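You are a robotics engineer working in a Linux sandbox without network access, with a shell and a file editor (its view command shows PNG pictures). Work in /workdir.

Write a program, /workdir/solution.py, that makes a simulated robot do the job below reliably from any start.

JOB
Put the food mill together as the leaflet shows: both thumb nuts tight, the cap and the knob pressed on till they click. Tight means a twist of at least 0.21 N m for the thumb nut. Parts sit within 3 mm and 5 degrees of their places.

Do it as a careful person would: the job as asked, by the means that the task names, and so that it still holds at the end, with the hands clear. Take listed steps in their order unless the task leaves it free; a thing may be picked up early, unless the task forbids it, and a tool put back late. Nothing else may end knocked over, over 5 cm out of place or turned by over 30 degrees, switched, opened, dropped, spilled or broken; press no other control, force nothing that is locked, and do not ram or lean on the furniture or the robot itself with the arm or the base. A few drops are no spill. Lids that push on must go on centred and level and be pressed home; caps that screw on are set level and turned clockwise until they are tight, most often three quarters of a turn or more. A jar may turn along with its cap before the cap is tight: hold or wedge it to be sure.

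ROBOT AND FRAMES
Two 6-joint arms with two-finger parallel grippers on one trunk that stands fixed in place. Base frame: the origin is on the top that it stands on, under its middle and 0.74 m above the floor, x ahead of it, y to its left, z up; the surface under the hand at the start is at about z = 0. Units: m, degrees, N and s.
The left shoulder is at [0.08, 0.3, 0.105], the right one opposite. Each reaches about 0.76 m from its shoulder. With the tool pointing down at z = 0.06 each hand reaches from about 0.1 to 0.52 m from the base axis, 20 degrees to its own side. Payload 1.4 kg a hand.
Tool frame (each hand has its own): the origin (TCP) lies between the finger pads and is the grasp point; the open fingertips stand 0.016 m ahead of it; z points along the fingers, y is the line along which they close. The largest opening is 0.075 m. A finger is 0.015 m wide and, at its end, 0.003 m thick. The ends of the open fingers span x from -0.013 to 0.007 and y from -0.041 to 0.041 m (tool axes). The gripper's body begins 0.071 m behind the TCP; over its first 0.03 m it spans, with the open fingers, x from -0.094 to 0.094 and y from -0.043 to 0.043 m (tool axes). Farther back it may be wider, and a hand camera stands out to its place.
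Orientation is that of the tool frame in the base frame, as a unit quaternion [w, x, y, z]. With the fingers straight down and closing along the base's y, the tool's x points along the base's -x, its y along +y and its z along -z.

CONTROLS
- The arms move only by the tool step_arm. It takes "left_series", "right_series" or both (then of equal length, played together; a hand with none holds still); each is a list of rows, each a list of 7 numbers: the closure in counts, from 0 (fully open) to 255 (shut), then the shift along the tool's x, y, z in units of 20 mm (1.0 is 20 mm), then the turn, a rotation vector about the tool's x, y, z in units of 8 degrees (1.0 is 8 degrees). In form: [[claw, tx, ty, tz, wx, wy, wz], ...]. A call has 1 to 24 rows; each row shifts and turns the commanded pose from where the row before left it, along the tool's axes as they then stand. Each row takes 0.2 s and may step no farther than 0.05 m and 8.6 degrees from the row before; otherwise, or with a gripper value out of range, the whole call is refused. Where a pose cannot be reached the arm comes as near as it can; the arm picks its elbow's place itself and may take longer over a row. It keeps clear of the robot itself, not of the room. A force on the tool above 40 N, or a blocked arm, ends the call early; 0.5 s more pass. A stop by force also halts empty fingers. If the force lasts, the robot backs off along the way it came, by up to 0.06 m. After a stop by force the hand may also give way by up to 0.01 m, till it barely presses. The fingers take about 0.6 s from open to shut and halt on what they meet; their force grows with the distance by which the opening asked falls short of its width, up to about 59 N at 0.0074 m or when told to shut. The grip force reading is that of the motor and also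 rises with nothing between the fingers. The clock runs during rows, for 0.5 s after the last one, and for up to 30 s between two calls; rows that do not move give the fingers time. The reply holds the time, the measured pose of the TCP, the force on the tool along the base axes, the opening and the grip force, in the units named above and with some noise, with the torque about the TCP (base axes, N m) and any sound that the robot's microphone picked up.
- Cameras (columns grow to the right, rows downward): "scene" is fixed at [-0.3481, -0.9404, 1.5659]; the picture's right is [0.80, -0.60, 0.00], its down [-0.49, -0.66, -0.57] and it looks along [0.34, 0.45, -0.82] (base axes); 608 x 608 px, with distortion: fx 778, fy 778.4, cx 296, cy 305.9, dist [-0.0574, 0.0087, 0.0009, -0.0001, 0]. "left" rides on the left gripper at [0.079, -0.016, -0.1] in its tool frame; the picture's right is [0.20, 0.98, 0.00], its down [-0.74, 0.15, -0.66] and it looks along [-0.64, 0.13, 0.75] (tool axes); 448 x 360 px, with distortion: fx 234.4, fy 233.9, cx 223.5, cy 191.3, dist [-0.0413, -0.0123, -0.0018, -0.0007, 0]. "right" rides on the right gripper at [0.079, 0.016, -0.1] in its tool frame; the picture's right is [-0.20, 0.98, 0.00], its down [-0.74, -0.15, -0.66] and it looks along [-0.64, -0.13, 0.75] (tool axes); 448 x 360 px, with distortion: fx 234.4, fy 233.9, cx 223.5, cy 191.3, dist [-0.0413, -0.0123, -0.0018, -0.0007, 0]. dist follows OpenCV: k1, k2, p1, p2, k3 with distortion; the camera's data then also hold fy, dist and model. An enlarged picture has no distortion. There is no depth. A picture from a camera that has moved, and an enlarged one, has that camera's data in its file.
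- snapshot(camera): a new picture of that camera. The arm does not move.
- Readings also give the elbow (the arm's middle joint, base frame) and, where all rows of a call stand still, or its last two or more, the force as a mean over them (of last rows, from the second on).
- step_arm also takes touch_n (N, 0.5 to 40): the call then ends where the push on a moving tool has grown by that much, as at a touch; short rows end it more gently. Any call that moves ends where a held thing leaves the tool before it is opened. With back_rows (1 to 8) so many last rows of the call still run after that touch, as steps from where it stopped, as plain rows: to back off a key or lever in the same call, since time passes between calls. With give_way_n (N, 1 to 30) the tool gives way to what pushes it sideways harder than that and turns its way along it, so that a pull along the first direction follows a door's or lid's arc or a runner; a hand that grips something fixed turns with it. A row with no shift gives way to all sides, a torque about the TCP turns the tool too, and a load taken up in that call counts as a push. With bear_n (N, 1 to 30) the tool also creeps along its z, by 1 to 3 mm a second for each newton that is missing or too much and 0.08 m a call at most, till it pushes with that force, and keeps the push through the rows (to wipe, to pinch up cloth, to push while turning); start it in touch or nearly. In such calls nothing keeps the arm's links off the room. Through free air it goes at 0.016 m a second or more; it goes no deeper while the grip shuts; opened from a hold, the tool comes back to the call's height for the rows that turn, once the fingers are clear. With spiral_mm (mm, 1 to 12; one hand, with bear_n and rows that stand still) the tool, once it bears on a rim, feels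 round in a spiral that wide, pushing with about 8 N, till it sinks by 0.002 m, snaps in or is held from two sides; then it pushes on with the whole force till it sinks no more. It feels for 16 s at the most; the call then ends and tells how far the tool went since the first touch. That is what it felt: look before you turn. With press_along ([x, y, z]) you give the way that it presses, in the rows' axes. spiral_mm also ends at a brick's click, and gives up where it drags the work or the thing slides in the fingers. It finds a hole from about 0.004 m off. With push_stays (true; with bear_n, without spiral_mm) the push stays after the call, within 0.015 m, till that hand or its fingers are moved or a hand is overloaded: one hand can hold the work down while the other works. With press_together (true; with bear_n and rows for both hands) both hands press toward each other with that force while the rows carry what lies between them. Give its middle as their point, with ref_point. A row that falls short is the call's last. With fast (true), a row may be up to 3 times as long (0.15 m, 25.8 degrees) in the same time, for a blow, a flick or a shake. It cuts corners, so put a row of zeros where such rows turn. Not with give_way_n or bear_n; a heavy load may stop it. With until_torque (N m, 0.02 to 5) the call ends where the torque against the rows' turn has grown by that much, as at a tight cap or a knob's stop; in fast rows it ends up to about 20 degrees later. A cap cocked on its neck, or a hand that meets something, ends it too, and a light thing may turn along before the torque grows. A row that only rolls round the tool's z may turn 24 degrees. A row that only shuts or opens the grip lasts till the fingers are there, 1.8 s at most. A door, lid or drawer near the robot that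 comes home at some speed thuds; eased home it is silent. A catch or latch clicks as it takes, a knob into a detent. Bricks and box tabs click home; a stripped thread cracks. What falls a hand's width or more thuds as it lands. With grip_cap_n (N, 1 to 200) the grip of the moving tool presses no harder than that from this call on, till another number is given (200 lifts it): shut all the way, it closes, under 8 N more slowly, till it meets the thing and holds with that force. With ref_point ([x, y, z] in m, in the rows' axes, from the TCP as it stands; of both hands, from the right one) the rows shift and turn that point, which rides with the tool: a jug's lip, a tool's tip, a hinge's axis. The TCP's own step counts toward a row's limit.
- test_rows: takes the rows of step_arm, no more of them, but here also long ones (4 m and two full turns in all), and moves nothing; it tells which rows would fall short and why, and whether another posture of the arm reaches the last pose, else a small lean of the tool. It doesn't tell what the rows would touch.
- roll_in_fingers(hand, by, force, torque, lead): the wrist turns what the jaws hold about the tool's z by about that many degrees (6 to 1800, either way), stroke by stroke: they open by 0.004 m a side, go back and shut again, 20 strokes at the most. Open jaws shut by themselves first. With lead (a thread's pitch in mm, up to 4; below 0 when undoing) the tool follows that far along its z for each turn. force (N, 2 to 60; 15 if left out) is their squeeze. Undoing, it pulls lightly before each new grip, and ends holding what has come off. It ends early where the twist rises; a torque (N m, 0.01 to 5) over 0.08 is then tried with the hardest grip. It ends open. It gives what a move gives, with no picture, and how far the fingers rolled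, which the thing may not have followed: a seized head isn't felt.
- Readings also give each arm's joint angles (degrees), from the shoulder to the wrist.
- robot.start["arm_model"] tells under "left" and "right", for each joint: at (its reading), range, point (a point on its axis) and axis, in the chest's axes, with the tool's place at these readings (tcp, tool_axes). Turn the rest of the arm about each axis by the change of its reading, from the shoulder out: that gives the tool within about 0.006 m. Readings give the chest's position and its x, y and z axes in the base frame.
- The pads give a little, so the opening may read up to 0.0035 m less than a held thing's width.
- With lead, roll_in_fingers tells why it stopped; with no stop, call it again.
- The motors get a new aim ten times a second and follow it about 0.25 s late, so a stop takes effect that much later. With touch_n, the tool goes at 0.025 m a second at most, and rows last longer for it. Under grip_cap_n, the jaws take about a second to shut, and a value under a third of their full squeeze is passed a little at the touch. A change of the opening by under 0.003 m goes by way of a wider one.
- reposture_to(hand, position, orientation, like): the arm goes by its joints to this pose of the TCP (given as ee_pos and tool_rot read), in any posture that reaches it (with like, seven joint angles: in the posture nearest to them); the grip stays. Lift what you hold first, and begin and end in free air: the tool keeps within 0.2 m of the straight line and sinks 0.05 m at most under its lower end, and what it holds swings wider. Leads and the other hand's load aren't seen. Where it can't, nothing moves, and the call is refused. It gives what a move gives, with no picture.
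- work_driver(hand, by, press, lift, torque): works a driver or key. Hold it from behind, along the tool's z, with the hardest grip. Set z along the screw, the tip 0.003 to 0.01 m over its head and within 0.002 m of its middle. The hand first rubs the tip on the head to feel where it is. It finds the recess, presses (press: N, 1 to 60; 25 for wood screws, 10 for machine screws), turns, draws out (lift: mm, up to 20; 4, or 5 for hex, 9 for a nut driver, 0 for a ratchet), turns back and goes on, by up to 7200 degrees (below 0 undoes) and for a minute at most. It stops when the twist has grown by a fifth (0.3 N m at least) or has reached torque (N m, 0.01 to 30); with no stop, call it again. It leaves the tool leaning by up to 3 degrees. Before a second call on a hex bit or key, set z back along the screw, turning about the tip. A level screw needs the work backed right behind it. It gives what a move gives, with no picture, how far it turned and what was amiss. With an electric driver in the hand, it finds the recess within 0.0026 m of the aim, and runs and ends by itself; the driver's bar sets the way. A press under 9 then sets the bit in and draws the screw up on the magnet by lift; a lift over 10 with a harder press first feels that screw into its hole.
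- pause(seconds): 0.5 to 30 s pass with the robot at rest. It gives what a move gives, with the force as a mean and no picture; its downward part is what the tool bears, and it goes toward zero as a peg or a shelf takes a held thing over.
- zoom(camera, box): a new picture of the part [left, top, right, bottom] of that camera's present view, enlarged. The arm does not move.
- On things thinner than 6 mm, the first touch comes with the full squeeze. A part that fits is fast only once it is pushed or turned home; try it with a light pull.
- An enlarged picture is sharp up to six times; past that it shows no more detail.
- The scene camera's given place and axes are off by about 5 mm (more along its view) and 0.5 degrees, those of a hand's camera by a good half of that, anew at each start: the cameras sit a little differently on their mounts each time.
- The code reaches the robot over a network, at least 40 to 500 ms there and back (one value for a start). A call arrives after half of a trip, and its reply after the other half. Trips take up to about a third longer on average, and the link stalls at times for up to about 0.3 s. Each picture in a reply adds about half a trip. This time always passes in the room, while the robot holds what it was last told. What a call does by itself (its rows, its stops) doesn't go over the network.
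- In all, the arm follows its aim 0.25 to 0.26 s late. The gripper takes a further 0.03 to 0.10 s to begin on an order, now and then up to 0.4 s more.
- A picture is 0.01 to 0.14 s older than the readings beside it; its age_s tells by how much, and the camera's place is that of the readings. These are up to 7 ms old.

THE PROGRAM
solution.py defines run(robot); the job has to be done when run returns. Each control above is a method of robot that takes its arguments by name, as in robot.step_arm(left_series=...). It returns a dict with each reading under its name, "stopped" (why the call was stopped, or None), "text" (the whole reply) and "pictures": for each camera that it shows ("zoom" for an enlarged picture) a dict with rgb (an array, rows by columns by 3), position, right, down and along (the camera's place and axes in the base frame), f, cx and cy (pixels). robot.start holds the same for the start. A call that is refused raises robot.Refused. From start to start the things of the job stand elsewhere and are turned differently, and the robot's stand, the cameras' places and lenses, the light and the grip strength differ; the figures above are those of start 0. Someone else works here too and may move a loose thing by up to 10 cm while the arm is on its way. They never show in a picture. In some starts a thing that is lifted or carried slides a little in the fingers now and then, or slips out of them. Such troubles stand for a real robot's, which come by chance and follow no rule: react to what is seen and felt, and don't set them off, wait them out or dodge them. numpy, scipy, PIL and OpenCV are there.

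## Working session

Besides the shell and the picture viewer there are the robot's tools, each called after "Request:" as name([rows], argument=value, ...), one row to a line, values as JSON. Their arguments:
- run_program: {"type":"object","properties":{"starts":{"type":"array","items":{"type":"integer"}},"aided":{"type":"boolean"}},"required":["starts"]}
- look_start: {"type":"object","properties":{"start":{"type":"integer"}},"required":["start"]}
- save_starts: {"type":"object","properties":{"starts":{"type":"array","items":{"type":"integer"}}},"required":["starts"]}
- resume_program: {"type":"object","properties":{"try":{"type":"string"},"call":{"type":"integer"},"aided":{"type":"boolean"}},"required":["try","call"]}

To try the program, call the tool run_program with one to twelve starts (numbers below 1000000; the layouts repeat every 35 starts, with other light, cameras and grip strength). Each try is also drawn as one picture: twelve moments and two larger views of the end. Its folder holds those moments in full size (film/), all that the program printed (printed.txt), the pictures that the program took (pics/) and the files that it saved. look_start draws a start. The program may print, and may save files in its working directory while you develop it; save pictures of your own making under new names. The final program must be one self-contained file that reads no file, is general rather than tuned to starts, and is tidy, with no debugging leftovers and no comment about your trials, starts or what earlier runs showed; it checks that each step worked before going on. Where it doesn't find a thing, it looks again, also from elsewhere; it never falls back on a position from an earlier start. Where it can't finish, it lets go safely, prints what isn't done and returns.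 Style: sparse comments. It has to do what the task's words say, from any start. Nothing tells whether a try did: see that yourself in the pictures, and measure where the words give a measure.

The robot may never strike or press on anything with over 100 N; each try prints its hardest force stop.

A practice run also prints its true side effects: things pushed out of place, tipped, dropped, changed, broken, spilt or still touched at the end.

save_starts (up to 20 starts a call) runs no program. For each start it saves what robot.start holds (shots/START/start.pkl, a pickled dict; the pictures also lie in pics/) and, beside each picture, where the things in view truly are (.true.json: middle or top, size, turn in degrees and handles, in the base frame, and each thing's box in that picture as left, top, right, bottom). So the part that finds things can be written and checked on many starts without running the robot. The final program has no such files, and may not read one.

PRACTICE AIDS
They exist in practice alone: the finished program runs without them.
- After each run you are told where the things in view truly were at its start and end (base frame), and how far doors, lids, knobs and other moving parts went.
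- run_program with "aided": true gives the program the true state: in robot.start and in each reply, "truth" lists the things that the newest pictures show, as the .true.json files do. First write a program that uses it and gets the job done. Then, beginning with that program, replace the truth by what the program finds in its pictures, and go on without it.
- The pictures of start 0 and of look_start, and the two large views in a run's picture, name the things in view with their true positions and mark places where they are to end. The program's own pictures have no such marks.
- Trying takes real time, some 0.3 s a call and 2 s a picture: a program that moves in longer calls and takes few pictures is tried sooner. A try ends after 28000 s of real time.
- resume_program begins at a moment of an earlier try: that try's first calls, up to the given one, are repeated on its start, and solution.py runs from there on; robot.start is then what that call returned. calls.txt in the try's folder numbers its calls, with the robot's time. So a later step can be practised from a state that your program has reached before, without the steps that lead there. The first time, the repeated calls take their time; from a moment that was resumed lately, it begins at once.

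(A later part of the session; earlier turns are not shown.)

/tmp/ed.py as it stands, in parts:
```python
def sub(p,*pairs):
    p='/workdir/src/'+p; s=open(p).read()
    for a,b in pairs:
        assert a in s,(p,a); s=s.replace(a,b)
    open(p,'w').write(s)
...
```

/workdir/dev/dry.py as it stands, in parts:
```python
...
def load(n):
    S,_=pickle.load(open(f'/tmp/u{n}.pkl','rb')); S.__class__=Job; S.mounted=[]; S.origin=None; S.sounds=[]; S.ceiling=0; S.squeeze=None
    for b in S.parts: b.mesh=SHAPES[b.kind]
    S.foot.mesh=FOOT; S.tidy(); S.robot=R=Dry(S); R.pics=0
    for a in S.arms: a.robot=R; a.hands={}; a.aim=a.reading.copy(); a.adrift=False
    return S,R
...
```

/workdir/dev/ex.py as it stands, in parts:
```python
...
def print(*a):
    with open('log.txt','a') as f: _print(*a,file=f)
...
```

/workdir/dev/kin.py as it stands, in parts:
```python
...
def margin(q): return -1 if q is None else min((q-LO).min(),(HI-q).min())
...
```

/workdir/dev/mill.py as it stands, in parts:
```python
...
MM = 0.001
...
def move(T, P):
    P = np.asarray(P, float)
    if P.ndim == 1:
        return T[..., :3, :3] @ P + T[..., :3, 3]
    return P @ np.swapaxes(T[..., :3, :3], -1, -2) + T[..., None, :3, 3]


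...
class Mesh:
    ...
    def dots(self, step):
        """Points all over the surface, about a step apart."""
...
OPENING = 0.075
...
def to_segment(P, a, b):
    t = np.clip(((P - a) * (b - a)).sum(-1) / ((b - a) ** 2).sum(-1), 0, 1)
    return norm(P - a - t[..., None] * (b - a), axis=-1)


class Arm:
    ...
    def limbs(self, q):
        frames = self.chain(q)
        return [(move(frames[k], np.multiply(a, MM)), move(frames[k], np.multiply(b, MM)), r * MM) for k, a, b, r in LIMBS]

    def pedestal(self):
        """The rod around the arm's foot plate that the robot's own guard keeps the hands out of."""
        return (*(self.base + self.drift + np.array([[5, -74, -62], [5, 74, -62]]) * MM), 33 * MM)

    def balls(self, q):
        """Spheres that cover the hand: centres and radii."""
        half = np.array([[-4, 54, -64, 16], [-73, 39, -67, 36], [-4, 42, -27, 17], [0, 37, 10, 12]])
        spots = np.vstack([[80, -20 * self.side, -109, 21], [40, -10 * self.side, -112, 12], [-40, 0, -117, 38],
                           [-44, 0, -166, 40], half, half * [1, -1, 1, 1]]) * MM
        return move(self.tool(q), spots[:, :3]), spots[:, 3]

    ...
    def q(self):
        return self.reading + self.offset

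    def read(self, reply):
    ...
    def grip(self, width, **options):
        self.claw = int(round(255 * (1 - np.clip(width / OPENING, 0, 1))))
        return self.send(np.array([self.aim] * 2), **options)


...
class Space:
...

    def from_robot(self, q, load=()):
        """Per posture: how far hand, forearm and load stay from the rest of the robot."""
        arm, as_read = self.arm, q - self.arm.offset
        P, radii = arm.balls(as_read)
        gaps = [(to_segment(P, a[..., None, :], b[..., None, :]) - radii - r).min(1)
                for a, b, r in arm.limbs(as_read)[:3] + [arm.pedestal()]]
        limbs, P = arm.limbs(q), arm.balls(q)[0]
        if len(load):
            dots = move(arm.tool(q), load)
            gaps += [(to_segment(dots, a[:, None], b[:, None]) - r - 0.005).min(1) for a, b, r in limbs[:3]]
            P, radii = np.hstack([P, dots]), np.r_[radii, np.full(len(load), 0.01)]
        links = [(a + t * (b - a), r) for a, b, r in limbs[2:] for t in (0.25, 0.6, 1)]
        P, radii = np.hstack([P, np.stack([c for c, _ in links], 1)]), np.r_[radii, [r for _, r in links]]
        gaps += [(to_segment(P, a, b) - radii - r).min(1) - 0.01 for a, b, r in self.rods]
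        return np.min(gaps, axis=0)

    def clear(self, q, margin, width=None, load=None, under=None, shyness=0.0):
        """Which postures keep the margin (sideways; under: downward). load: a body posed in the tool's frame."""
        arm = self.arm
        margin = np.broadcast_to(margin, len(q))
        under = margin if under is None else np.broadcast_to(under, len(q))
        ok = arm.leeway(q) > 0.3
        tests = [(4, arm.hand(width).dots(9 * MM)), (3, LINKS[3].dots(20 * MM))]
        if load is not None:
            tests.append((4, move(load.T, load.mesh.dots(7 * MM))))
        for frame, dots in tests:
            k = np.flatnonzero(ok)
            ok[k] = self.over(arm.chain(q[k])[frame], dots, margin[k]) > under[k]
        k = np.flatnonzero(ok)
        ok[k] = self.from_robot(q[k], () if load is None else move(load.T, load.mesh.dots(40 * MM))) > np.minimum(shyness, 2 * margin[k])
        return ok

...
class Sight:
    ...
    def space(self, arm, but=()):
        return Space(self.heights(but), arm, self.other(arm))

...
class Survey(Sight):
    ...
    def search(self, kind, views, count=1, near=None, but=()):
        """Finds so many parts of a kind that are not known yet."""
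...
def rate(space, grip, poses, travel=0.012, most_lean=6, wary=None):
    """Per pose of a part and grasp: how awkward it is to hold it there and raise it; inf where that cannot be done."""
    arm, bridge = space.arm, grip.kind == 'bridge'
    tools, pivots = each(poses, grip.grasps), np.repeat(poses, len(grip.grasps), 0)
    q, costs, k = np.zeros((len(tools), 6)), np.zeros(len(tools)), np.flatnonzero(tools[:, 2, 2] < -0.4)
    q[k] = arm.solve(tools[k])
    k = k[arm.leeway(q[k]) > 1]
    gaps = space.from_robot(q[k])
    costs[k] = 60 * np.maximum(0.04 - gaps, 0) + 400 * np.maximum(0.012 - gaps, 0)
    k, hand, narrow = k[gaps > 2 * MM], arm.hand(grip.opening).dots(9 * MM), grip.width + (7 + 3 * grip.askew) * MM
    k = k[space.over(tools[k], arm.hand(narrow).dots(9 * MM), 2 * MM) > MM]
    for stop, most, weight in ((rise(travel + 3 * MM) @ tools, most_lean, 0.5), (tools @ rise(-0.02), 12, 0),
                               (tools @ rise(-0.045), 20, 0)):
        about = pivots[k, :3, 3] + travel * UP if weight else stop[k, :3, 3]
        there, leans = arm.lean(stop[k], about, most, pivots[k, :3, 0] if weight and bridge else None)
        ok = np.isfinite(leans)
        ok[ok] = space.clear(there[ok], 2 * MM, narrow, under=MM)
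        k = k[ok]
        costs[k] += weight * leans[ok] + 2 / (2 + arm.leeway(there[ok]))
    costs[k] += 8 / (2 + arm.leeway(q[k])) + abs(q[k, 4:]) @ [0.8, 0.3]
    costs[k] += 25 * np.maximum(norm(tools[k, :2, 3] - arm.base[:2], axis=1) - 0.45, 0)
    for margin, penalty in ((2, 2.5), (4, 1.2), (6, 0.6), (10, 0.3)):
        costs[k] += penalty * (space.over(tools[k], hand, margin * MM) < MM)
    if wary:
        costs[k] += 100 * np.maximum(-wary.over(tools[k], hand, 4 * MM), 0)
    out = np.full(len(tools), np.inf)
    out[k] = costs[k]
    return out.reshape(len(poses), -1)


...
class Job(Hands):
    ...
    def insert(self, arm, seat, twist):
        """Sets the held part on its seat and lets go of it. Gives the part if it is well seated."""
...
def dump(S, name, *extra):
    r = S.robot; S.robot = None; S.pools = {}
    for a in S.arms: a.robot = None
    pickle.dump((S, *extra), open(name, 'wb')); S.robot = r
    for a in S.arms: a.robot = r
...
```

```bash
cd /workdir; cat src/10_geo.py | sed -n 1,99p; cat dev/hooks.py; cat dev/dry.py; cat /tmp/ed.py; ls dev /tmp/*.py | tr '\n' ' '
```

```text
"""Assembles the food mill.

Known shapes are fitted to the edges in the pictures. That calibrates both arms against the mill's
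foot, finds the loose parts, and measures each held part against its seat before it is lowered.
"""
import copy

import cv2
import numpy as np
from scipy.spatial import cKDTree
from scipy.spatial.transform import Rotation

cv2.setNumThreads(1)
MM = 0.001
DEG = np.pi / 180
UP = np.array([0.0, 0.0, 1.0])
norm = np.linalg.norm
rng = np.random.default_rng(0)


class Trouble(Exception):
    """An attempt went wrong; the step may be tried again."""


class Slip(Trouble):
    """The hand no longer holds its part."""


# ---------------------------------------------------------------- poses (4x4, any leading axes)

def shift(p):
    p = np.asarray(p, float)
    T = np.tile(np.eye(4), p.shape[:-1] + (1, 1))
    T[..., :3, 3] = p
    return T


def turn(axis, angle):
    T = np.tile(np.eye(4), np.shape(angle) + (1, 1))
    i, j = (axis + 1) % 3, (axis + 2) % 3
    T[..., i, i] = T[..., j, j] = np.cos(angle)
    T[..., j, i], T[..., i, j] = np.sin(angle), -np.sin(angle)
    return T


def rise(height):
    return shift(np.multiply.outer(height, UP))


def pose(R, p):
    T = shift(p)
    T[..., :3, :3] = R
    return T


def inv(T):
    if T.ndim == 2:
        return np.linalg.inv(T)
    R = np.swapaxes(T[..., :3, :3], -1, -2)
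    return pose(R, -(R @ T[..., :3, 3:])[..., 0])


def move(T, P):
    P = np.asarray(P, float)
    if P.ndim == 1:
        return T[..., :3, :3] @ P + T[..., :3, 3]
    return P @ np.swapaxes(T[..., :3, :3], -1, -2) + T[..., None, :3, 3]


def spin(rotvec, pivot=(0, 0, 0)):
    R = Rotation.from_rotvec(rotvec).as_matrix()
    return pose(R, pivot - R @ np.asarray(pivot, float))


def rotvec(T):
    return Rotation.from_matrix(T[..., :3, :3]).as_rotvec()


def unit(v):
    return v / (norm(v, axis=-1, keepdims=True) + 1e-12)


def angle(a, b):
    return np.arccos(np.clip((unit(a) * unit(b)).sum(-1), -1, 1))


def between(A, B, t):
    """Poses on the straight way from A to B."""
    R = Rotation.from_rotvec(np.multiply.outer(t, rotvec(B @ inv(A)))).as_matrix()
    return pose(R @ A[:3, :3], A[:3, 3] + np.multiply.outer(t, B[:3, 3] - A[:3, 3]))


def each(A, B):
    """All products of a pose from A and one from B."""
    return (A.reshape(-1, 1, 4, 4) @ B.reshape(1, -1, 4, 4)).reshape(-1, 4, 4)


def degrees(*args):
    return np.arange(*args) * DEG
import pickle, time, sys, glob
from PIL import Image
np.set_printoptions(precision=3, suppress=True, linewidth=190)
LOG = [None]; NOW = [0.0, 0]
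def log(*a):
    s = ' '.join(f'{x:.3f}' if isinstance(x, float) else str(x) for x in a)
    if LOG[0]: print(f'{NOW[0]:6.1f} #{NOW[1]} c{time.process_time():.0f}', s, file=LOG[0], flush=True)
    else: print(s)
def draw(view, bodies, scale=1, others=()):
    im = cv2.resize(view.rgb, None, fx=scale, fy=scale, interpolation=cv2.INTER_CUBIC); im = np.uint8(255 * (im / 255) ** 0.7)
    for b in bodies:
        o = Outline(view, b, others, 900)
        for u in np.round((o.u + 0.5) * scale - 0.5).astype(int): im[u[1], u[0]] = (0, 255, 255)
    return im
def sheet(ims, cols, out, scale=1):
    h, w = max(i.shape[0] for i in ims), max(i.shape[1] for i in ims)
    ims = [np.pad(i, ((0, h - i.shape[0]), (0, w - i.shape[1]), (0, 0))) for i in ims]; ims += [ims[0] * 0] * (-len(ims) % cols)
    a = np.vstack([np.hstack(ims[i:i + cols]) for i in range(0, len(ims), cols)])
    Image.fromarray(cv2.resize(a, None, fx=scale, fy=scale, interpolation=cv2.INTER_AREA)).save(out)
class Fake:
    def __init__(s, start): s.start = start
VIEWS = []
def keep_view(v): v.n = NOW[1]
class Tape:
    """Records every reply, so that a try can be replayed offline."""
    def __init__(s, robot):
        s.r, s.start, s.Refused = robot, robot.start, robot.Refused
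        s.f = open('tape.pkl', 'wb'); pickle.dump(dict(robot.start), s.f); LOG[0] = open('log.txt', 'w'); MARKS[0] = open('marks.pkl', 'wb')
    def __getattr__(s, name):
        def call(**a):
            NOW[1] += 1
            t0 = time.time()
            try: r = getattr(s.r, name)(**a)
            except s.r.Refused as e:
                pickle.dump((name, a, str(e)), s.f); log('REFUSED', name, str(e)); raise
            d = dict(r); d['pictures'] = {k: {x: y for x, y in p.items() if x != 'rgb'} for k, p in r.get('pictures', {}).items()}
            d['wall'] = time.time() - t0; note_truth(r)
            pickle.dump((name, a, d), s.f); s.f.flush(); NOW[0] = r.get('time_s', NOW[0])
            if r.get('stopped'): log('stopped:', r['stopped'])
            return r
        return call
class Replay:
    class Refused(Exception): pass
    def __init__(s, run, strict=True):
        s.dir = f'/workdir/runs/{run}'; f = open(s.dir + '/tape.pkl', 'rb'); s.start = pickle.load(f); s.calls = []; s.strict = strict; NOW[1] = 0
        while True:
            try: s.calls.append(pickle.load(f))
            except Exception: break
    def reply(s, k):
        name, a, d = s.calls[k - 1]
        if isinstance(d, str): raise s.Refused(d)
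        files = [f for f in sorted(glob.glob(f'{s.dir}/pics/*.png'), key=lambda f: int(f.split('/')[-1].split('_')[0])) if '/000_' not in f]
        n = sum(len(c[2]['pictures']) for c in s.calls[:k - 1] if not isinstance(c[2], str))
        d = dict(d); d['pictures'] = {c: dict(p, rgb=np.array(Image.open(files[n]).convert('RGB'))) for c, p in d['pictures'].items()}
        return d
    def __getattr__(s, name):
        def call(**a):
            NOW[1] += 1
            if NOW[1] > len(s.calls) or s.calls[NOW[1] - 1][0] != name: raise EOFError(f'tape ends or diverges at {NOW[1]}')
            r = s.reply(NOW[1]); NOW[0] = r.get('time_s', NOW[0]); return r
        return call
def load_views(run):
    """All pictures of a taped try as views of a fresh Sight."""
    R = Replay(run); S = Survey(R); V = []
    for k, (name, a, d) in enumerate(R.calls):
        if isinstance(d, str): continue
        if name in ('snapshot', 'zoom'):
            NOW[1] = k; V.append(S.snap({x.name: x for x in S.arms}.get(a['camera']), a.get('box')))
        else: S.report(d)
    return S, V, R
KINDS = dict(zip(['catch bowl','spacer tube','mill hopper','sieve disc','mill paddle','thrust bush','mill bridge','mill crank','thumb nut','spindle cap','crank knob'], 'bowl tube hopper sieve paddle bush bridge crank nut cap knob'.split()))
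def truth(s):
    import json
    T = []
    for c in ('scene', 'left', 'right'):
        for t in json.load(open(f'/workdir/shots/{s}/pics/000_{c}.true.json'))['things']:
            if t['name'] in KINDS and not any(t['name'] == u['name'] and t['centre'] == u['centre'] for u in T): T.append(dict(t, kind=KINDS[t['name']]))
    return T
def dump(S, name, *extra):
    r = S.robot; S.robot = None; S.pools = {}
    for a in S.arms: a.robot = None
    pickle.dump((S, *extra), open(name, 'wb')); S.robot = r
    for a in S.arms: a.robot = r
def heights_picture(S):
    h = stamp(S.clutter, S.standing()); im = cv2.applyColorMap(np.uint8(np.clip(np.sqrt(h / 0.2), 0, 1) * 255), cv2.COLORMAP_TURBO)[..., ::-1]
    return np.ascontiguousarray(im[160:560, 50:950][::-1, ::-1])
def flags_picture(v):
    im = v.rgb // 3
    for f, c in ((FOREIGN, (90, 90, 160)), (GROUND, (0, 90, 0)), (DARK, (0, 0, 0)), (PALE, (255, 255, 255)), (RED, (255, 0, 0)), (TAN, (255, 200, 0))): im[v.flags & f > 0] = c
    return im
def keep_fit(views, bodies, others, name):
    if LOG[0] and views:
        os.makedirs('fits', exist_ok=True)
        sheet([draw(v, bodies, 1 if v.arm else 0.735, others) for v in views], 3, f'fits/{NOW[1]:04d}_{name}_{bodies[-1].kind}.jpg')
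def checkpoint(S, name, *extra):
    if LOG[0]:
        hands = [a.hands for a in S.arms]
        for a in S.arms: a.hands = {}
        pools = S.pools; dump(S, f'cp_{NOW[1] + BASE[0]:04d}_{name}.pkl', *extra); S.pools = pools
        for a, h in zip(S.arms, hands): a.hands = h
BASE = [0]
def restore(robot, pattern):
    f = sorted(glob.glob('/workdir/runs/' + pattern))[-1]; S, *extra = pickle.load(open(f, 'rb')); BASE[0] = int(f.split('cp_')[1][:4])
    S.robot = robot
    for a in S.arms: a.robot = robot
    for b in S.parts + list(S.loads.values()): b.mesh = SHAPES[b.kind]
    S.first = getattr(S, 'first', None)
    return (S, *extra)
TRUTH = {}
def note_truth(r):
    seen = {}
    for t in r.get('truth') or []:
        seen.setdefault(KINDS.get(t['name'], t['name']), []).append(t)
    TRUTH.update(seen)
def true(kind):
    return ' ; '.join(f"{kind} {np.array(t['centre'])*1000} yaw {t.get('yaw')} tilt {t.get('tilt')} z {t.get('foot_top_z')}" for t in TRUTH.get(kind, []))
def start_number(): return int(os.getcwd().split('start')[-1].split('_')[0])
def light(S):
    """Small copy of what changes."""
    b = lambda x: (x.kind, x.T.copy())
    return dict(arms=[{k: copy.deepcopy(getattr(a, k)) for k in ('reading', 'width', 'aim', 'claw', 'adrift', 'force', 'moment')} for a in S.arms], foot=S.foot.T.copy(), home=S.home,
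                parts=[b(x) for x in S.parts], mounted=[S.parts.index(x) for x in S.mounted], loads={a.name: b(x) for a, x in S.loads.items()}, origin=S.origin, rng=rng.bit_generator.state)
def mark(S, name, *args):
    if MARKS[0]:
        code = lambda x: ('arm', x.name) if isinstance(x, Arm) else ('part', S.parts.index(x)) if isinstance(x, Body) and x in S.parts else ('body', x.kind, x.T.copy()) if isinstance(x, Body) else ('seat', len(S.mounted) - (x.kind == 'nut' and len(S.mounted) > 8 and S.mounted[-1].kind == 'nut' and np.allclose(x.place[0, 3], STEPS[len(S.mounted) - 1][2] * MM))) if isinstance(x, Seat) else ('raw', x)
        pickle.dump((NOW[1], name, light(S), [code(x) for x in args]), MARKS[0]); MARKS[0].flush()
def marks(run):
    f, out = open(f'/workdir/runs/{run}/marks.pkl', 'rb'), []
    while True:
        try: out.append(pickle.load(f))
        except Exception: return out
def goto(run, m, cache={}):
    """The job as it was at a mark, on a replay of the tape."""
    n, name, L, args = m
    cp = [f for f in sorted(glob.glob(f'/workdir/runs/{run}/cp_*')) if int(f.split('cp_')[1][:4]) <= n and '_step' in f][-1]
    if cp not in cache:
        R = cache.get(run) or Replay(run); cache.clear(); cache[run] = R; cache[cp] = restore(R, cp.split('runs/')[1])[0]
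    S = cache[cp]; BASE[0] = 0; NOW[1] = n; arms = {a.name: a for a in S.arms}
    for a, d in zip(S.arms, L['arms']): a.__dict__.update(copy.deepcopy(d))
    S.foot.T, S.home, S.origin = L['foot'].copy(), L['home'], L['origin']; S.parts = [Body(SHAPES[k], T.copy(), k) for k, T in L['parts']]
    S.mounted = [S.parts[i] for i in L['mounted']]; S.loads = {arms[a]: Body(SHAPES[k], T.copy(), k) for a, (k, T) in L['loads'].items()}; rng.bit_generator.state = L['rng']
    return S, [arms[x[1]] if x[0] == 'arm' else S.parts[x[1]] if x[0] == 'part' else Body(SHAPES[x[1]], x[2].copy(), x[1]) if x[0] == 'body' else Seat(S, *STEPS[x[1]]) if x[0] == 'seat' else x[1] for x in args]
def views_between(S, a, b):
    """The pictures of calls a+1..b."""
    R, out = S.robot, []
    for k in range(a + 1, min(b, len(R.calls)) + 1):
        name, args, d = R.calls[k - 1]
        if isinstance(d, str): continue
        if name in ('snapshot', 'zoom'):
            NOW[1] = k - 1; out.append(S.snap({x.name: x for x in S.arms}.get(args['camera']), args.get('box'))); out[-1].zoomed = name == 'zoom'
        else: S.report(d)
    return out
MARKS = [None]
import sys; sys.path.insert(0,'/workdir/dev')
import mill; from mill import *
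L=[]; mill.log=lambda *a:L.append(a) or (V and print(*a))
V='-v' in sys.argv
class Dry:
    class Refused(Exception): pass
    def __init__(s,S): s.S=S; s.q={a.name:a.reading.copy() for a in S.arms}; s.cmd=dict(s.q); s.w={a.name:.075 for a in S.arms}; s.t=0; s.n=0; s.kind=None; s.strokes=0
    def reply(s,stopped=None,heard=None):
        r=dict(stopped=stopped,text='',heard=heard); s.n+=1; s.t+=.3
        for a in s.S.arms:
            q=s.q[a.name]; j=q/DEG; g=-a.side
            r.update({a.name+'_joint angles':[g*j[0],j[1],0,j[2],j[3],g*j[4]+90,g*j[5]],a.name+'_ee_pos':a.chain(q)[-1][:3,3]-a.drift,a.name+'_gripper_width':s.w[a.name],a.name+'_ft_force':[0,0,0],a.name+'_moment':[0,0,0]})
        return r
    def step_arm(s,fast=False,until_torque=None,grip_cap_n=None,**k):
        (key,rows),=k.items(); a=next(a for a in s.S.arms if key.startswith(a.name)); T=a.chain(s.cmd[a.name])[-1]; m=3 if fast else 1
        assert 0<len(rows)<=24
        for r in rows:
            assert norm(r[1:4])*.02<=.05*m and norm(r[4:])*8<=8.6*m,r
            T=T@pose(Rotation.from_rotvec(np.array(r[4:])*8*DEG).as_matrix(),np.array(r[1:4])*.02)
            s.cmd[a.name]=c=a.solve(T); s.q[a.name]=np.clip(s.q[a.name],c-BAND,c+BAND)
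        assert not np.isnan(s.q[a.name]).any(); s.t+=.2*len(rows)+.5
        s.w[a.name]=GRIPS[s.kind].width if rows[-1][0]==255 else .075*(1-rows[-1][0]/255)
        if until_torque:
            s.strokes+=len(rows)
            if s.strokes>100: s.strokes=0; s.cmd[a.name]=s.q[a.name]; return s.reply('torque')
        return s.reply(heard='snap' if s.kind in('cap','knob') and a in s.S.loads and s.S.height(a,s.seat)<0 else None)
    def test_rows(s,**k): return dict(text='')
    def reposture_to(s,hand,**k): s.cmd[hand]=np.clip(s.q[hand],LOW+DEG,HIGH-DEG); s.t+=1; return s.reply()
mill.best_step=lambda *a:np.eye(4); mill.align=lambda *a,**k:[]; mill.agreement=lambda o:1.0
def snap(S,arm,box=None):
    v=copy.copy(S.wholes[arm]); v.T=arm.tool()@arm.lens if arm else S.scene_fix@v.T; v.arm=arm; v.flags=None; S.robot.t+=.3; S.robot.pics+=1; return v
Job.snap=snap; Job.tint=lambda S,v:v; Job.likeness=lambda *a:1.0; Job.carve=lambda S,v:S.tidy(); Job.guesses=lambda *a:[]
Job.recognise=lambda S,kind,poses,*a:(Body(SHAPES[kind],poses[0],kind),1.0)
def seated(S,arm,seat,part,bottom=0):
    S.measure(arm,part,seat); carry([part],rise(bottom-S.offset(seat,part)[1].mean())); return True
Job.seated=seated
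t0=Job.tighten; Job.tighten=lambda *a:t0(*a) or True
p0=Job.put_down
def put_down(S,arm,goal):
    p0(S,arm,goal); b=S.parts[-1]
    if abs(goal[2,2])>.8 and len(GRIPS[b.kind].turns)>4: b.T=shift([*goal[:2,3],S.floor.ravel()[cells(goal[:3,3])]])
Job.put_down=put_down
l0=Job.let_go
def let_go(S,arm):
    b=l0(S,arm)
    if b.kind in('cap','knob') and S.on_stack(b): carry([b],rise(-S.offset(S.robot.seat,b)[1].mean()))
    return b
Job.let_go=let_go
def load(n):
    S,_=pickle.load(open(f'/tmp/u{n}.pkl','rb')); S.__class__=Job; S.mounted=[]; S.origin=None; S.sounds=[]; S.ceiling=0; S.squeeze=None
    for b in S.parts: b.mesh=SHAPES[b.kind]
    S.foot.mesh=FOOT; S.tidy(); S.robot=R=Dry(S); R.pics=0
    for a in S.arms: a.robot=R; a.hands={}; a.aim=a.reading.copy(); a.adrift=False
    return S,R
if __name__=='__main__':
  for n in [int(a) for a in sys.argv[1:] if a.isdigit()]:
    S,R=load(n); out=[]; c0=time.process_time()
    for step in STEPS:
        R.seat=seat=Seat(S,*step); R.kind=seat.kind; L.clear(); bad=''
        try: S.do(seat)
        except Trouble as e:
            bad='FAIL'; S.loads.clear(); b=next((b for b in S.parts if b.kind==seat.kind and b not in S.mounted),None)
            if b: b.T=seat.frame(); S.mounted.append(b)
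            else: S.mounted.append(Body(SHAPES[seat.kind],seat.frame(),seat.kind)); S.parts.append(S.mounted[-1])
        out.append(seat.kind+':'+''.join(f"{x[3][0]}{x[6]:.0f}{'' if x[-1] is None else '!'}{'' if x[4] else '>'}" if x[0]=='plan' and np.isfinite(x[2]) else f's{x[1][0]}{x[2]}' if x[0]=='stroke' else '' for x in L)+bad+''.join({f'[{x[1]}]' for x in L if x[0]=='TROUBLE'}))
    S.stand_clear()
    print(n,f'cpu {time.process_time()-c0:.0f} t {R.t:.0f} calls {R.n} pics {R.pics}',' '.join(out),flush=True)

def sub(p,*pairs):
    p='/workdir/src/'+p; s=open(p).read()
    for a,b in pairs:
        assert a in s,(p,a); s=s.replace(a,b)
    open(p,'w').write(s)
def cut(p,a,b,new):
    p='/workdir/src/'+p; s=open(p).read(); i=s.index(a); j=s.index(b,i) if b else len(s); open(p,'w').write(s[:i]+new+s[j:])
/tmp/a.py /tmp/b.py /tmp/c.py /tmp/d.py /tmp/d2.py /tmp/e.py /tmp/e1.py /tmp/e2.py /tmp/ed.py /tmp/f.py /tmp/fr.py /tmp/fr2.py /tmp/g.py /tmp/h.py /tmp/m.py /tmp/marks.py /tmp/mill018.py /tmp/p.py /tmp/rp.py /tmp/t.py /tmp/tri.py  dev: __pycache__ ba.py calls.py close.pkl dry.py ex.py fitfinger.py fitshape.py hooks.py kin.py lg.py lg.sh mill.py nutx.py off_cal.py off_search.py par.pkl plot.py run_a.py run_b.py run_cal.py run_n.py run_self.py run_self2.py run_self3.py shapes.py stack.py tl.py vis.py 
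```

```bash
cd /workdir; cat dev/run_self3.py | head -50; cat build.py; cat > /tmp/a.py <<'E'
import sys; sys.path.insert(0,'/workdir/dev')
from mill import *
import __main__, mill
for f in ('guard','guard3'):
    S,Q,Y=pickle.load(open(f'/tmp/{f}.pkl','rb')); Q=np.array(Q); Y=np.array(Y); print(f,Q.shape,Y.shape,Y[:20],S.arms[1].width)
E
timeout 100 python /tmp/a.py
```

```text
def run(robot):
    robot = Tape(robot); S = Survey(robot)
    try:
        S.rise_from_start()
        for arm in S.arms: S.park(arm)
        out = []; arm = S.arms[1]; n = 20000; g = np.random.default_rng(start_number())
        b, r = g.uniform(-80, 80, n) * DEG, g.uniform(0.055, 0.09, n)
        T = shift(np.c_[0.06 + r * np.cos(b), -0.3 + r * np.sin(b), g.uniform(-0.005, 0.035, n)]) @ turn(2, b + g.uniform(-80, 80, n) * DEG) @ DOWN @ turn(1, g.uniform(-20, 40, n) * DEG) @ turn(0, g.uniform(-40, 40, n) * DEG)
        out_way = np.c_[np.cos(b), np.sin(b), 0 * b] * 0.06 + UP * 0.03
        A = shift(out_way) @ T
        qa, qt = arm.solve(A), arm.solve(T); sp = S.space(arm)
        ok = (arm.leeway(qa) > 2) & (arm.leeway(qt) > 0.5); ok[ok] = sp.from_robot(qa[ok]) > 0.005
        arm.anchor(); arm.grip(0.038); arm.grip(0.038)
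        for k in np.flatnonzero(ok)[:350]:
            way = np.vstack([np.linspace(arm.aim, qa[k], 9)[1:], arm.solve(between(A[k], T[k], np.linspace(0, 1, 17)[1:]))])
            if np.isnan(way).any(): continue
            pass
            try: out.append((way, arm.claw, robot.test_rows(**arm.series(way))['text']))
            except robot.Refused: pass
        dump(S, 'state.pkl', out)
    except Exception:
        import traceback; log(traceback.format_exc()); print('FAILED'); return
import sys,glob,re
dev='final' not in sys.argv
extra=[a for a in sys.argv[1:] if a.endswith('.py')]
s=''.join(open(f).read() for f in sorted(glob.glob('/workdir/src/*.py')))
if dev:
    s="import os,sys\nos.environ['OPENBLAS_NUM_THREADS']='1'\nif __name__!='mill':\n    __name__='mill'; _m=type(sys)('mill'); _g=globals()\n    def _get(n):\n        if n in _g: return _g[n]\n        raise AttributeError(n)\n    _m.__getattr__=_get; sys.modules['mill']=_m\n"+s+'\n\n'+open('/workdir/dev/hooks.py').read()
    open('/workdir/dev/mill.py','w').write(s)
    s+=''.join('\n'+open(f).read() for f in extra)
else: s=''.join(l for l in s.splitlines(True) if not l.rstrip().endswith('# DEV'))
if 'lib' not in sys.argv: open('/workdir/solution.py','w').write(s)
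compile(s,'solution.py','exec'); print(len(s.splitlines()),'lines')Traceback (most recent call last):
  File "/tmp/a.py", line 5, in <module>
    S,Q,Y=pickle.load(open(f'/tmp/{f}.pkl','rb')); Q=np.array(Q); Y=np.array(Y); print(f,Q.shape,Y.shape,Y[:20],S.arms[1].width)
    ^^^^^
ValueError: too many values to unpack (expected 3)
```

```bash
cd /workdir; exec 2>&1; cat > /tmp/e.py <<'E'
exec(open('/tmp/ed.py').read())
sub('40_arm.py',('''    def balls(self, q):
        """Spheres that cover the hand: centres and radii."""
        half = np.array([[-4, 54, -64, 16], [-73, 39, -67, 36], [-4, 42, -27, 17], [0, 37, 10, 12]])
''','''    def balls(self, q, width=OPENING):
        """Spheres that cover the hand at this opening: centres and radii."""
        y = width / MM / 2
        half = np.array([[-4, max(y + 16.5, 32), -64, 16], [-73, 39, -67, 36], [-4, y + 4.5, -27, 17], [0, y - 0.5, 10, 12]])
'''))
sub('50_space.py',('def from_robot(self, q, load=()):','def from_robot(self, q, width=None, load=()):'),
('''        arm, as_read = self.arm, q - self.arm.offset
        P, radii = arm.balls(as_read)''','''        arm, as_read, width = self.arm, q - self.arm.offset, self.arm.width if width is None else width
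        P, radii = arm.balls(as_read, width)'''),
('arm.limbs(q), arm.balls(q)[0]','arm.limbs(q), arm.balls(q, width)[0]'),
('''        ok[k] = self.from_robot(q[k], () if load is None else move(load.T, load.mesh.dots(40 * MM))) > np.minimum(shyness, 2 * margin[k])''',
'''        dots = () if load is None else move(load.T, load.mesh.dots(40 * MM))
        ok[k] = self.from_robot(q[k], width, dots) > np.minimum(shyness, 2 * margin[k])'''))
sub('80_grips.py',('gaps = space.from_robot(q[k])','gaps = space.from_robot(q[k], grip.opening)'))
E
python /tmp/e.py; python build.py lib; cat > /tmp/a.py <<'E'
import sys; sys.path.insert(0,'/workdir/dev')
from mill import *
for f in ('guard','guard3'):
    d=pickle.load(open(f'/tmp/{f}.pkl','rb')); print(f,len(d),[getattr(x,'shape',type(x)) for x in d])
S,Q,Y=pickle.load(open(f'/tmp/guard3.pkl','rb')); Q=np.array(Q); Y=np.array(Y).astype(bool); arm=S.arms[1]
sp=S.space(arm); print(Y.mean())
for w in (.075,.038):
    g=sp.from_robot(Q+arm.offset,w)/MM
    print(w,[(a,int(((g>a)&(g<=a+2)).sum()),round(Y[(g>a)&(g<=a+2)].mean(),2)) for a in range(-20,12,2) if ((g>a)&(g<=a+2)).any()])
E
timeout 100 python /tmp/a.py
```

```text
2422 lines
guard 5 [<class 'mill.Survey'>, (11170, 6), (11170,), (11170,), <class 'int'>]
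Traceback (most recent call last):
  File "/tmp/a.py", line 4, in <module>
    d=pickle.load(open(f'/tmp/{f}.pkl','rb')); print(f,len(d),[getattr(x,'shape',type(x)) for x in d])
                  ~~~~^^^^^^^^^^^^^^^^^^^^^^
FileNotFoundError: [Errno 2] No such file or directory: '/tmp/guard3.pkl'
```

```bash
cd /workdir; exec 2>&1; ls /tmp/*.pkl runs/020*; cat > /tmp/a.py <<'E'
import sys; sys.path.insert(0,'/workdir/dev')
from mill import *
import re
for f in glob.glob('runs/020*/state.pkl'):
    S,out=pickle.load(open(f,'rb')); print(f,len(out)); 
    for o in out[:4]: print(o[2][:300])
E
timeout 100 python /tmp/a.py
```

```text
/tmp/free.pkl
/tmp/guard.pkl
/tmp/guard2.pkl
/tmp/obs.pkl
/tmp/obs2.pkl
/tmp/s0.pkl
/tmp/s1.pkl
/tmp/s12.pkl
/tmp/s13.pkl
/tmp/s15.pkl
/tmp/s18.pkl
/tmp/s19.pkl
/tmp/s3.pkl
/tmp/s4.pkl
/tmp/s7.pkl
/tmp/s8.pkl
/tmp/s9.pkl
/tmp/self.pkl
/tmp/t1.pkl
/tmp/t15.pkl
/tmp/t18.pkl
/tmp/t19.pkl
/tmp/t2.pkl
/tmp/t4.pkl
/tmp/t5.pkl
/tmp/t6.pkl
/tmp/t8.pkl
/tmp/u1.pkl
/tmp/u15.pkl
/tmp/u18.pkl
/tmp/u19.pkl
/tmp/u2.pkl
/tmp/u4.pkl
/tmp/u5.pkl
/tmp/u6.pkl
/tmp/u8.pkl

runs/020_start1:
calls.txt
film
film.png
log.txt
marks.pkl
pics
printed.txt
solution.py
state.pkl
tape.pkl

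runs/020_start36:
calls.txt
film
film.png
log.txt
marks.pkl
pics
printed.txt
solution.py
state.pkl
tape.pkl
runs/020_start1/state.pkl 350
right hand would fall short: row 16, 17, 18, 19, 20, 21, 22, 23, 24 (row 16: the arm would meet the robot's body; short by 0.007 m and 0.0 degrees; no clear posture reaches the last pose from here; it does with the tool turned by [-10.0, 27.0, 8.0] degrees about the base axes)
right hand would fall short: row 12, 13, 15, 16, 17, 18, 19, 20, 21, 22, 23, 24 (row 12: the arm would meet the robot's body; short by 0.004 m and 0.0 degrees; no clear posture reaches the last pose from here)
right hand would fall short: row 16, 17, 18, 19, 20, 21, 22, 23, 24 (row 16: the arm would meet the robot's body; short by 0.008 m and 0.0 degrees; no clear posture reaches the last pose from here; it does with the tool turned by [-24.0, 18.0, -4.0] degrees about the base axes)
right hand would fall short: row 23, 24 (row 23: the arm would meet the robot's body; short by 0.006 m and 0.0 degrees; no clear posture reaches the last pose from here; it does with the tool turned by [0.0, 15.0, 0.0] degrees about the base axes)
runs/020_start36/state.pkl 350
right hand would fall short: row 16, 17, 18, 19, 20, 21, 22, 23, 24 (row 16: the arm would meet the robot's body; short by 0.004 m and 0.0 degrees; no clear posture reaches the last pose from here; it does with the tool turned by [13.0, 7.0, 3.0] degrees about the base axes)
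right hand would fall short: row 15, 16, 17, 18, 19, 20, 21, 22, 23, 24 (row 15: the arm would meet the robot's body; short by 0.006 m and 0.0 degrees; no clear posture reaches the last pose from here)
every row is in reach
right hand would fall short: row 19, 20, 21, 22, 23, 24 (row 19: the arm would meet the robot's body; short by 0.004 m and 0.0 degrees; no clear posture reaches the last pose from here)
```

```bash
cd /workdir; exec 2>&1; cat > /tmp/a.py <<'E'
import sys; sys.path.insert(0,'/workdir/dev')
from mill import *
import re
Q=[];Y=[]
for f in glob.glob('runs/020*/state.pkl'):
    S,out=pickle.load(open(f,'rb'))
    for way,claw,text in out:
        m=re.search(r'row (\d+)',text)
        if not m: Q+=list(way[8:]); Y+=[1]*16
        elif "robot's body" in text:
            k=int(m.group(1))-1; Q+=list(way[8:k+1]); Y+=[1]*(k-8)+[0] if k>=8 else []
Q=np.array(Q);Y=np.array(Y)>0; print(Q.shape,Y.shape,(~Y).sum())
pickle.dump((S,Q,Y),open('/tmp/guard3.pkl','wb'))
arm=S.arms[1]; sp=S.space(arm)
for w in (.075,.038):
    g=sp.from_robot(Q+arm.offset,w)/MM
    print(w,'refused at',np.percentile(g[~Y],[1,5,25,50,75,95,99]).round(1),'allowed min',np.percentile(g[Y],[0,.2,1,3]).round(1))
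P,r=arm.balls(Q[~Y],.038); G=np.array([to_segment(P,a[...,None,:],b[...,None,:])-r-rr for a,b,rr in arm.limbs(Q[~Y])[:3]+[arm.pedestal()]])
k=G.transpose(1,0,2).reshape(len(P),-1); w=k.argmin(1)
for x in np.unique(w): print(divmod(x,12),(w==x).sum(),(np.percentile(k.min(1)[w==x],[5,50,95])/MM).round(1))
E
timeout 100 python /tmp/a.py
```

```text
(7222, 6) (7222,) 580
0.075 refused at [-22.8 -20.2 -12.1  -5.1  -0.7   4.2   8.1] allowed min [-23.4 -18.8 -15.8 -11.9]
0.038 refused at [-9.6 -7.  -4.  -2.  -0.1  2.4  4. ] allowed min [-11.6  -6.4  -3.6  -1.4]
(np.int64(0), np.int64(7)) 1 [-1.9 -1.9 -1.9]
(np.int64(1), np.int64(0)) 31 [-5.7 -1.   2.4]
(np.int64(1), np.int64(1)) 6 [-4.5 -0.5  1.5]
(np.int64(1), np.int64(4)) 51 [-3.9 -1.7  0.2]
(np.int64(1), np.int64(8)) 77 [-6.1 -1.5  2.9]
(np.int64(1), np.int64(10)) 1 [-2.1 -2.1 -2.1]
(np.int64(2), np.int64(0)) 222 [-7.8 -2.4  2.9]
(np.int64(3), np.int64(0)) 3 [-11.6  -4.2  -3.3]
(np.int64(3), np.int64(4)) 1 [-0.4 -0.4 -0.4]
(np.int64(3), np.int64(5)) 3 [-10.1  -9.1  -2.5]
(np.int64(3), np.int64(6)) 31 [-5.1 -2.2  0.9]
(np.int64(3), np.int64(7)) 53 [-3.8 -1.   1.2]
(np.int64(3), np.int64(8)) 9 [-6.1 -2.7 -0.2]
(np.int64(3), np.int64(9)) 4 [-10.1  -5.5  -2.7]
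(np.int64(3), np.int64(10)) 35 [-6.3 -3.5  2.5]
(np.int64(3), np.int64(11)) 52 [-6.5 -2.1  2. ]
```

```bash
cd /workdir; grep -l "left the tool" runs/*/log.txt | while read f; do echo $f; grep -n -B7 "left the tool" $f | grep -v "direct\|ground" | cut -c1-110 | grep "gripped\|left the\|measure\|in hand\|slid" ; done | head -50
```

```text
runs/016_start3/log.txt
39: 466.0 #62 c2 stopped: stopped in row 7 (right hand): the held thing left the tool; the commanded pose is n
runs/018_start3/log.txt
95- 375.9 #222 c63 gripped 4.400 [ 0.148 -0.369  0.181]
96- 377.9 #224 c63 in hand bowl 0.855 moved [-1.277 -0.609  4.671] [-1.249  2.144  1.557] [-0.05]
98: 383.8 #227 c63 stopped: stopped in row 10 (right hand): the held thing left the tool; the commanded pose i
208- 865.5 #535 c113 gripped 11.100 [ 0.266 -1.219 -1.375]
209- 867.6 #537 c113 in hand paddle 0.497 moved [ 2.289 -8.265  1.134] [-2.508  9.396 -7.022] [0.759]
211: 872.8 #539 c114 stopped: stopped in row 19 (right hand): the held thing left the tool; the commanded pose
runs/018_start5/log.txt
252-1217.2 #659 c155 slid 23.361 29.426 37.863 [ 10.2 -11.1  25.7]
255-1218.3 #664 c157 measure paddle [2, 1, 1] 0.361 0.607 moved [-2.704 -0.064 -0.394] [-1.283  2.084  1.77 ] 
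258-1251.8 #674 c161 in hand paddle 0.278 moved [ 3.061 -2.134  0.258] [ 2.295 -1.946 -1.889] [-1.86]
259:1253.1 #675 c161 stopped: stopped in row 1 (right hand): the held thing left the tool; the commanded pose 
369-1950.0 #1053 c224 gripped 27.600 [ 0.362  0.323 -0.716]
370-1952.1 #1055 c224 in hand bridge 0.934 moved [-0.976  0.034 -0.264] [ 0.205 -0.327 -0.426] [-0.361]
372:1955.8 #1057 c224 stopped: stopped in row 10 (right hand): the held thing left the tool; the commanded pos
```

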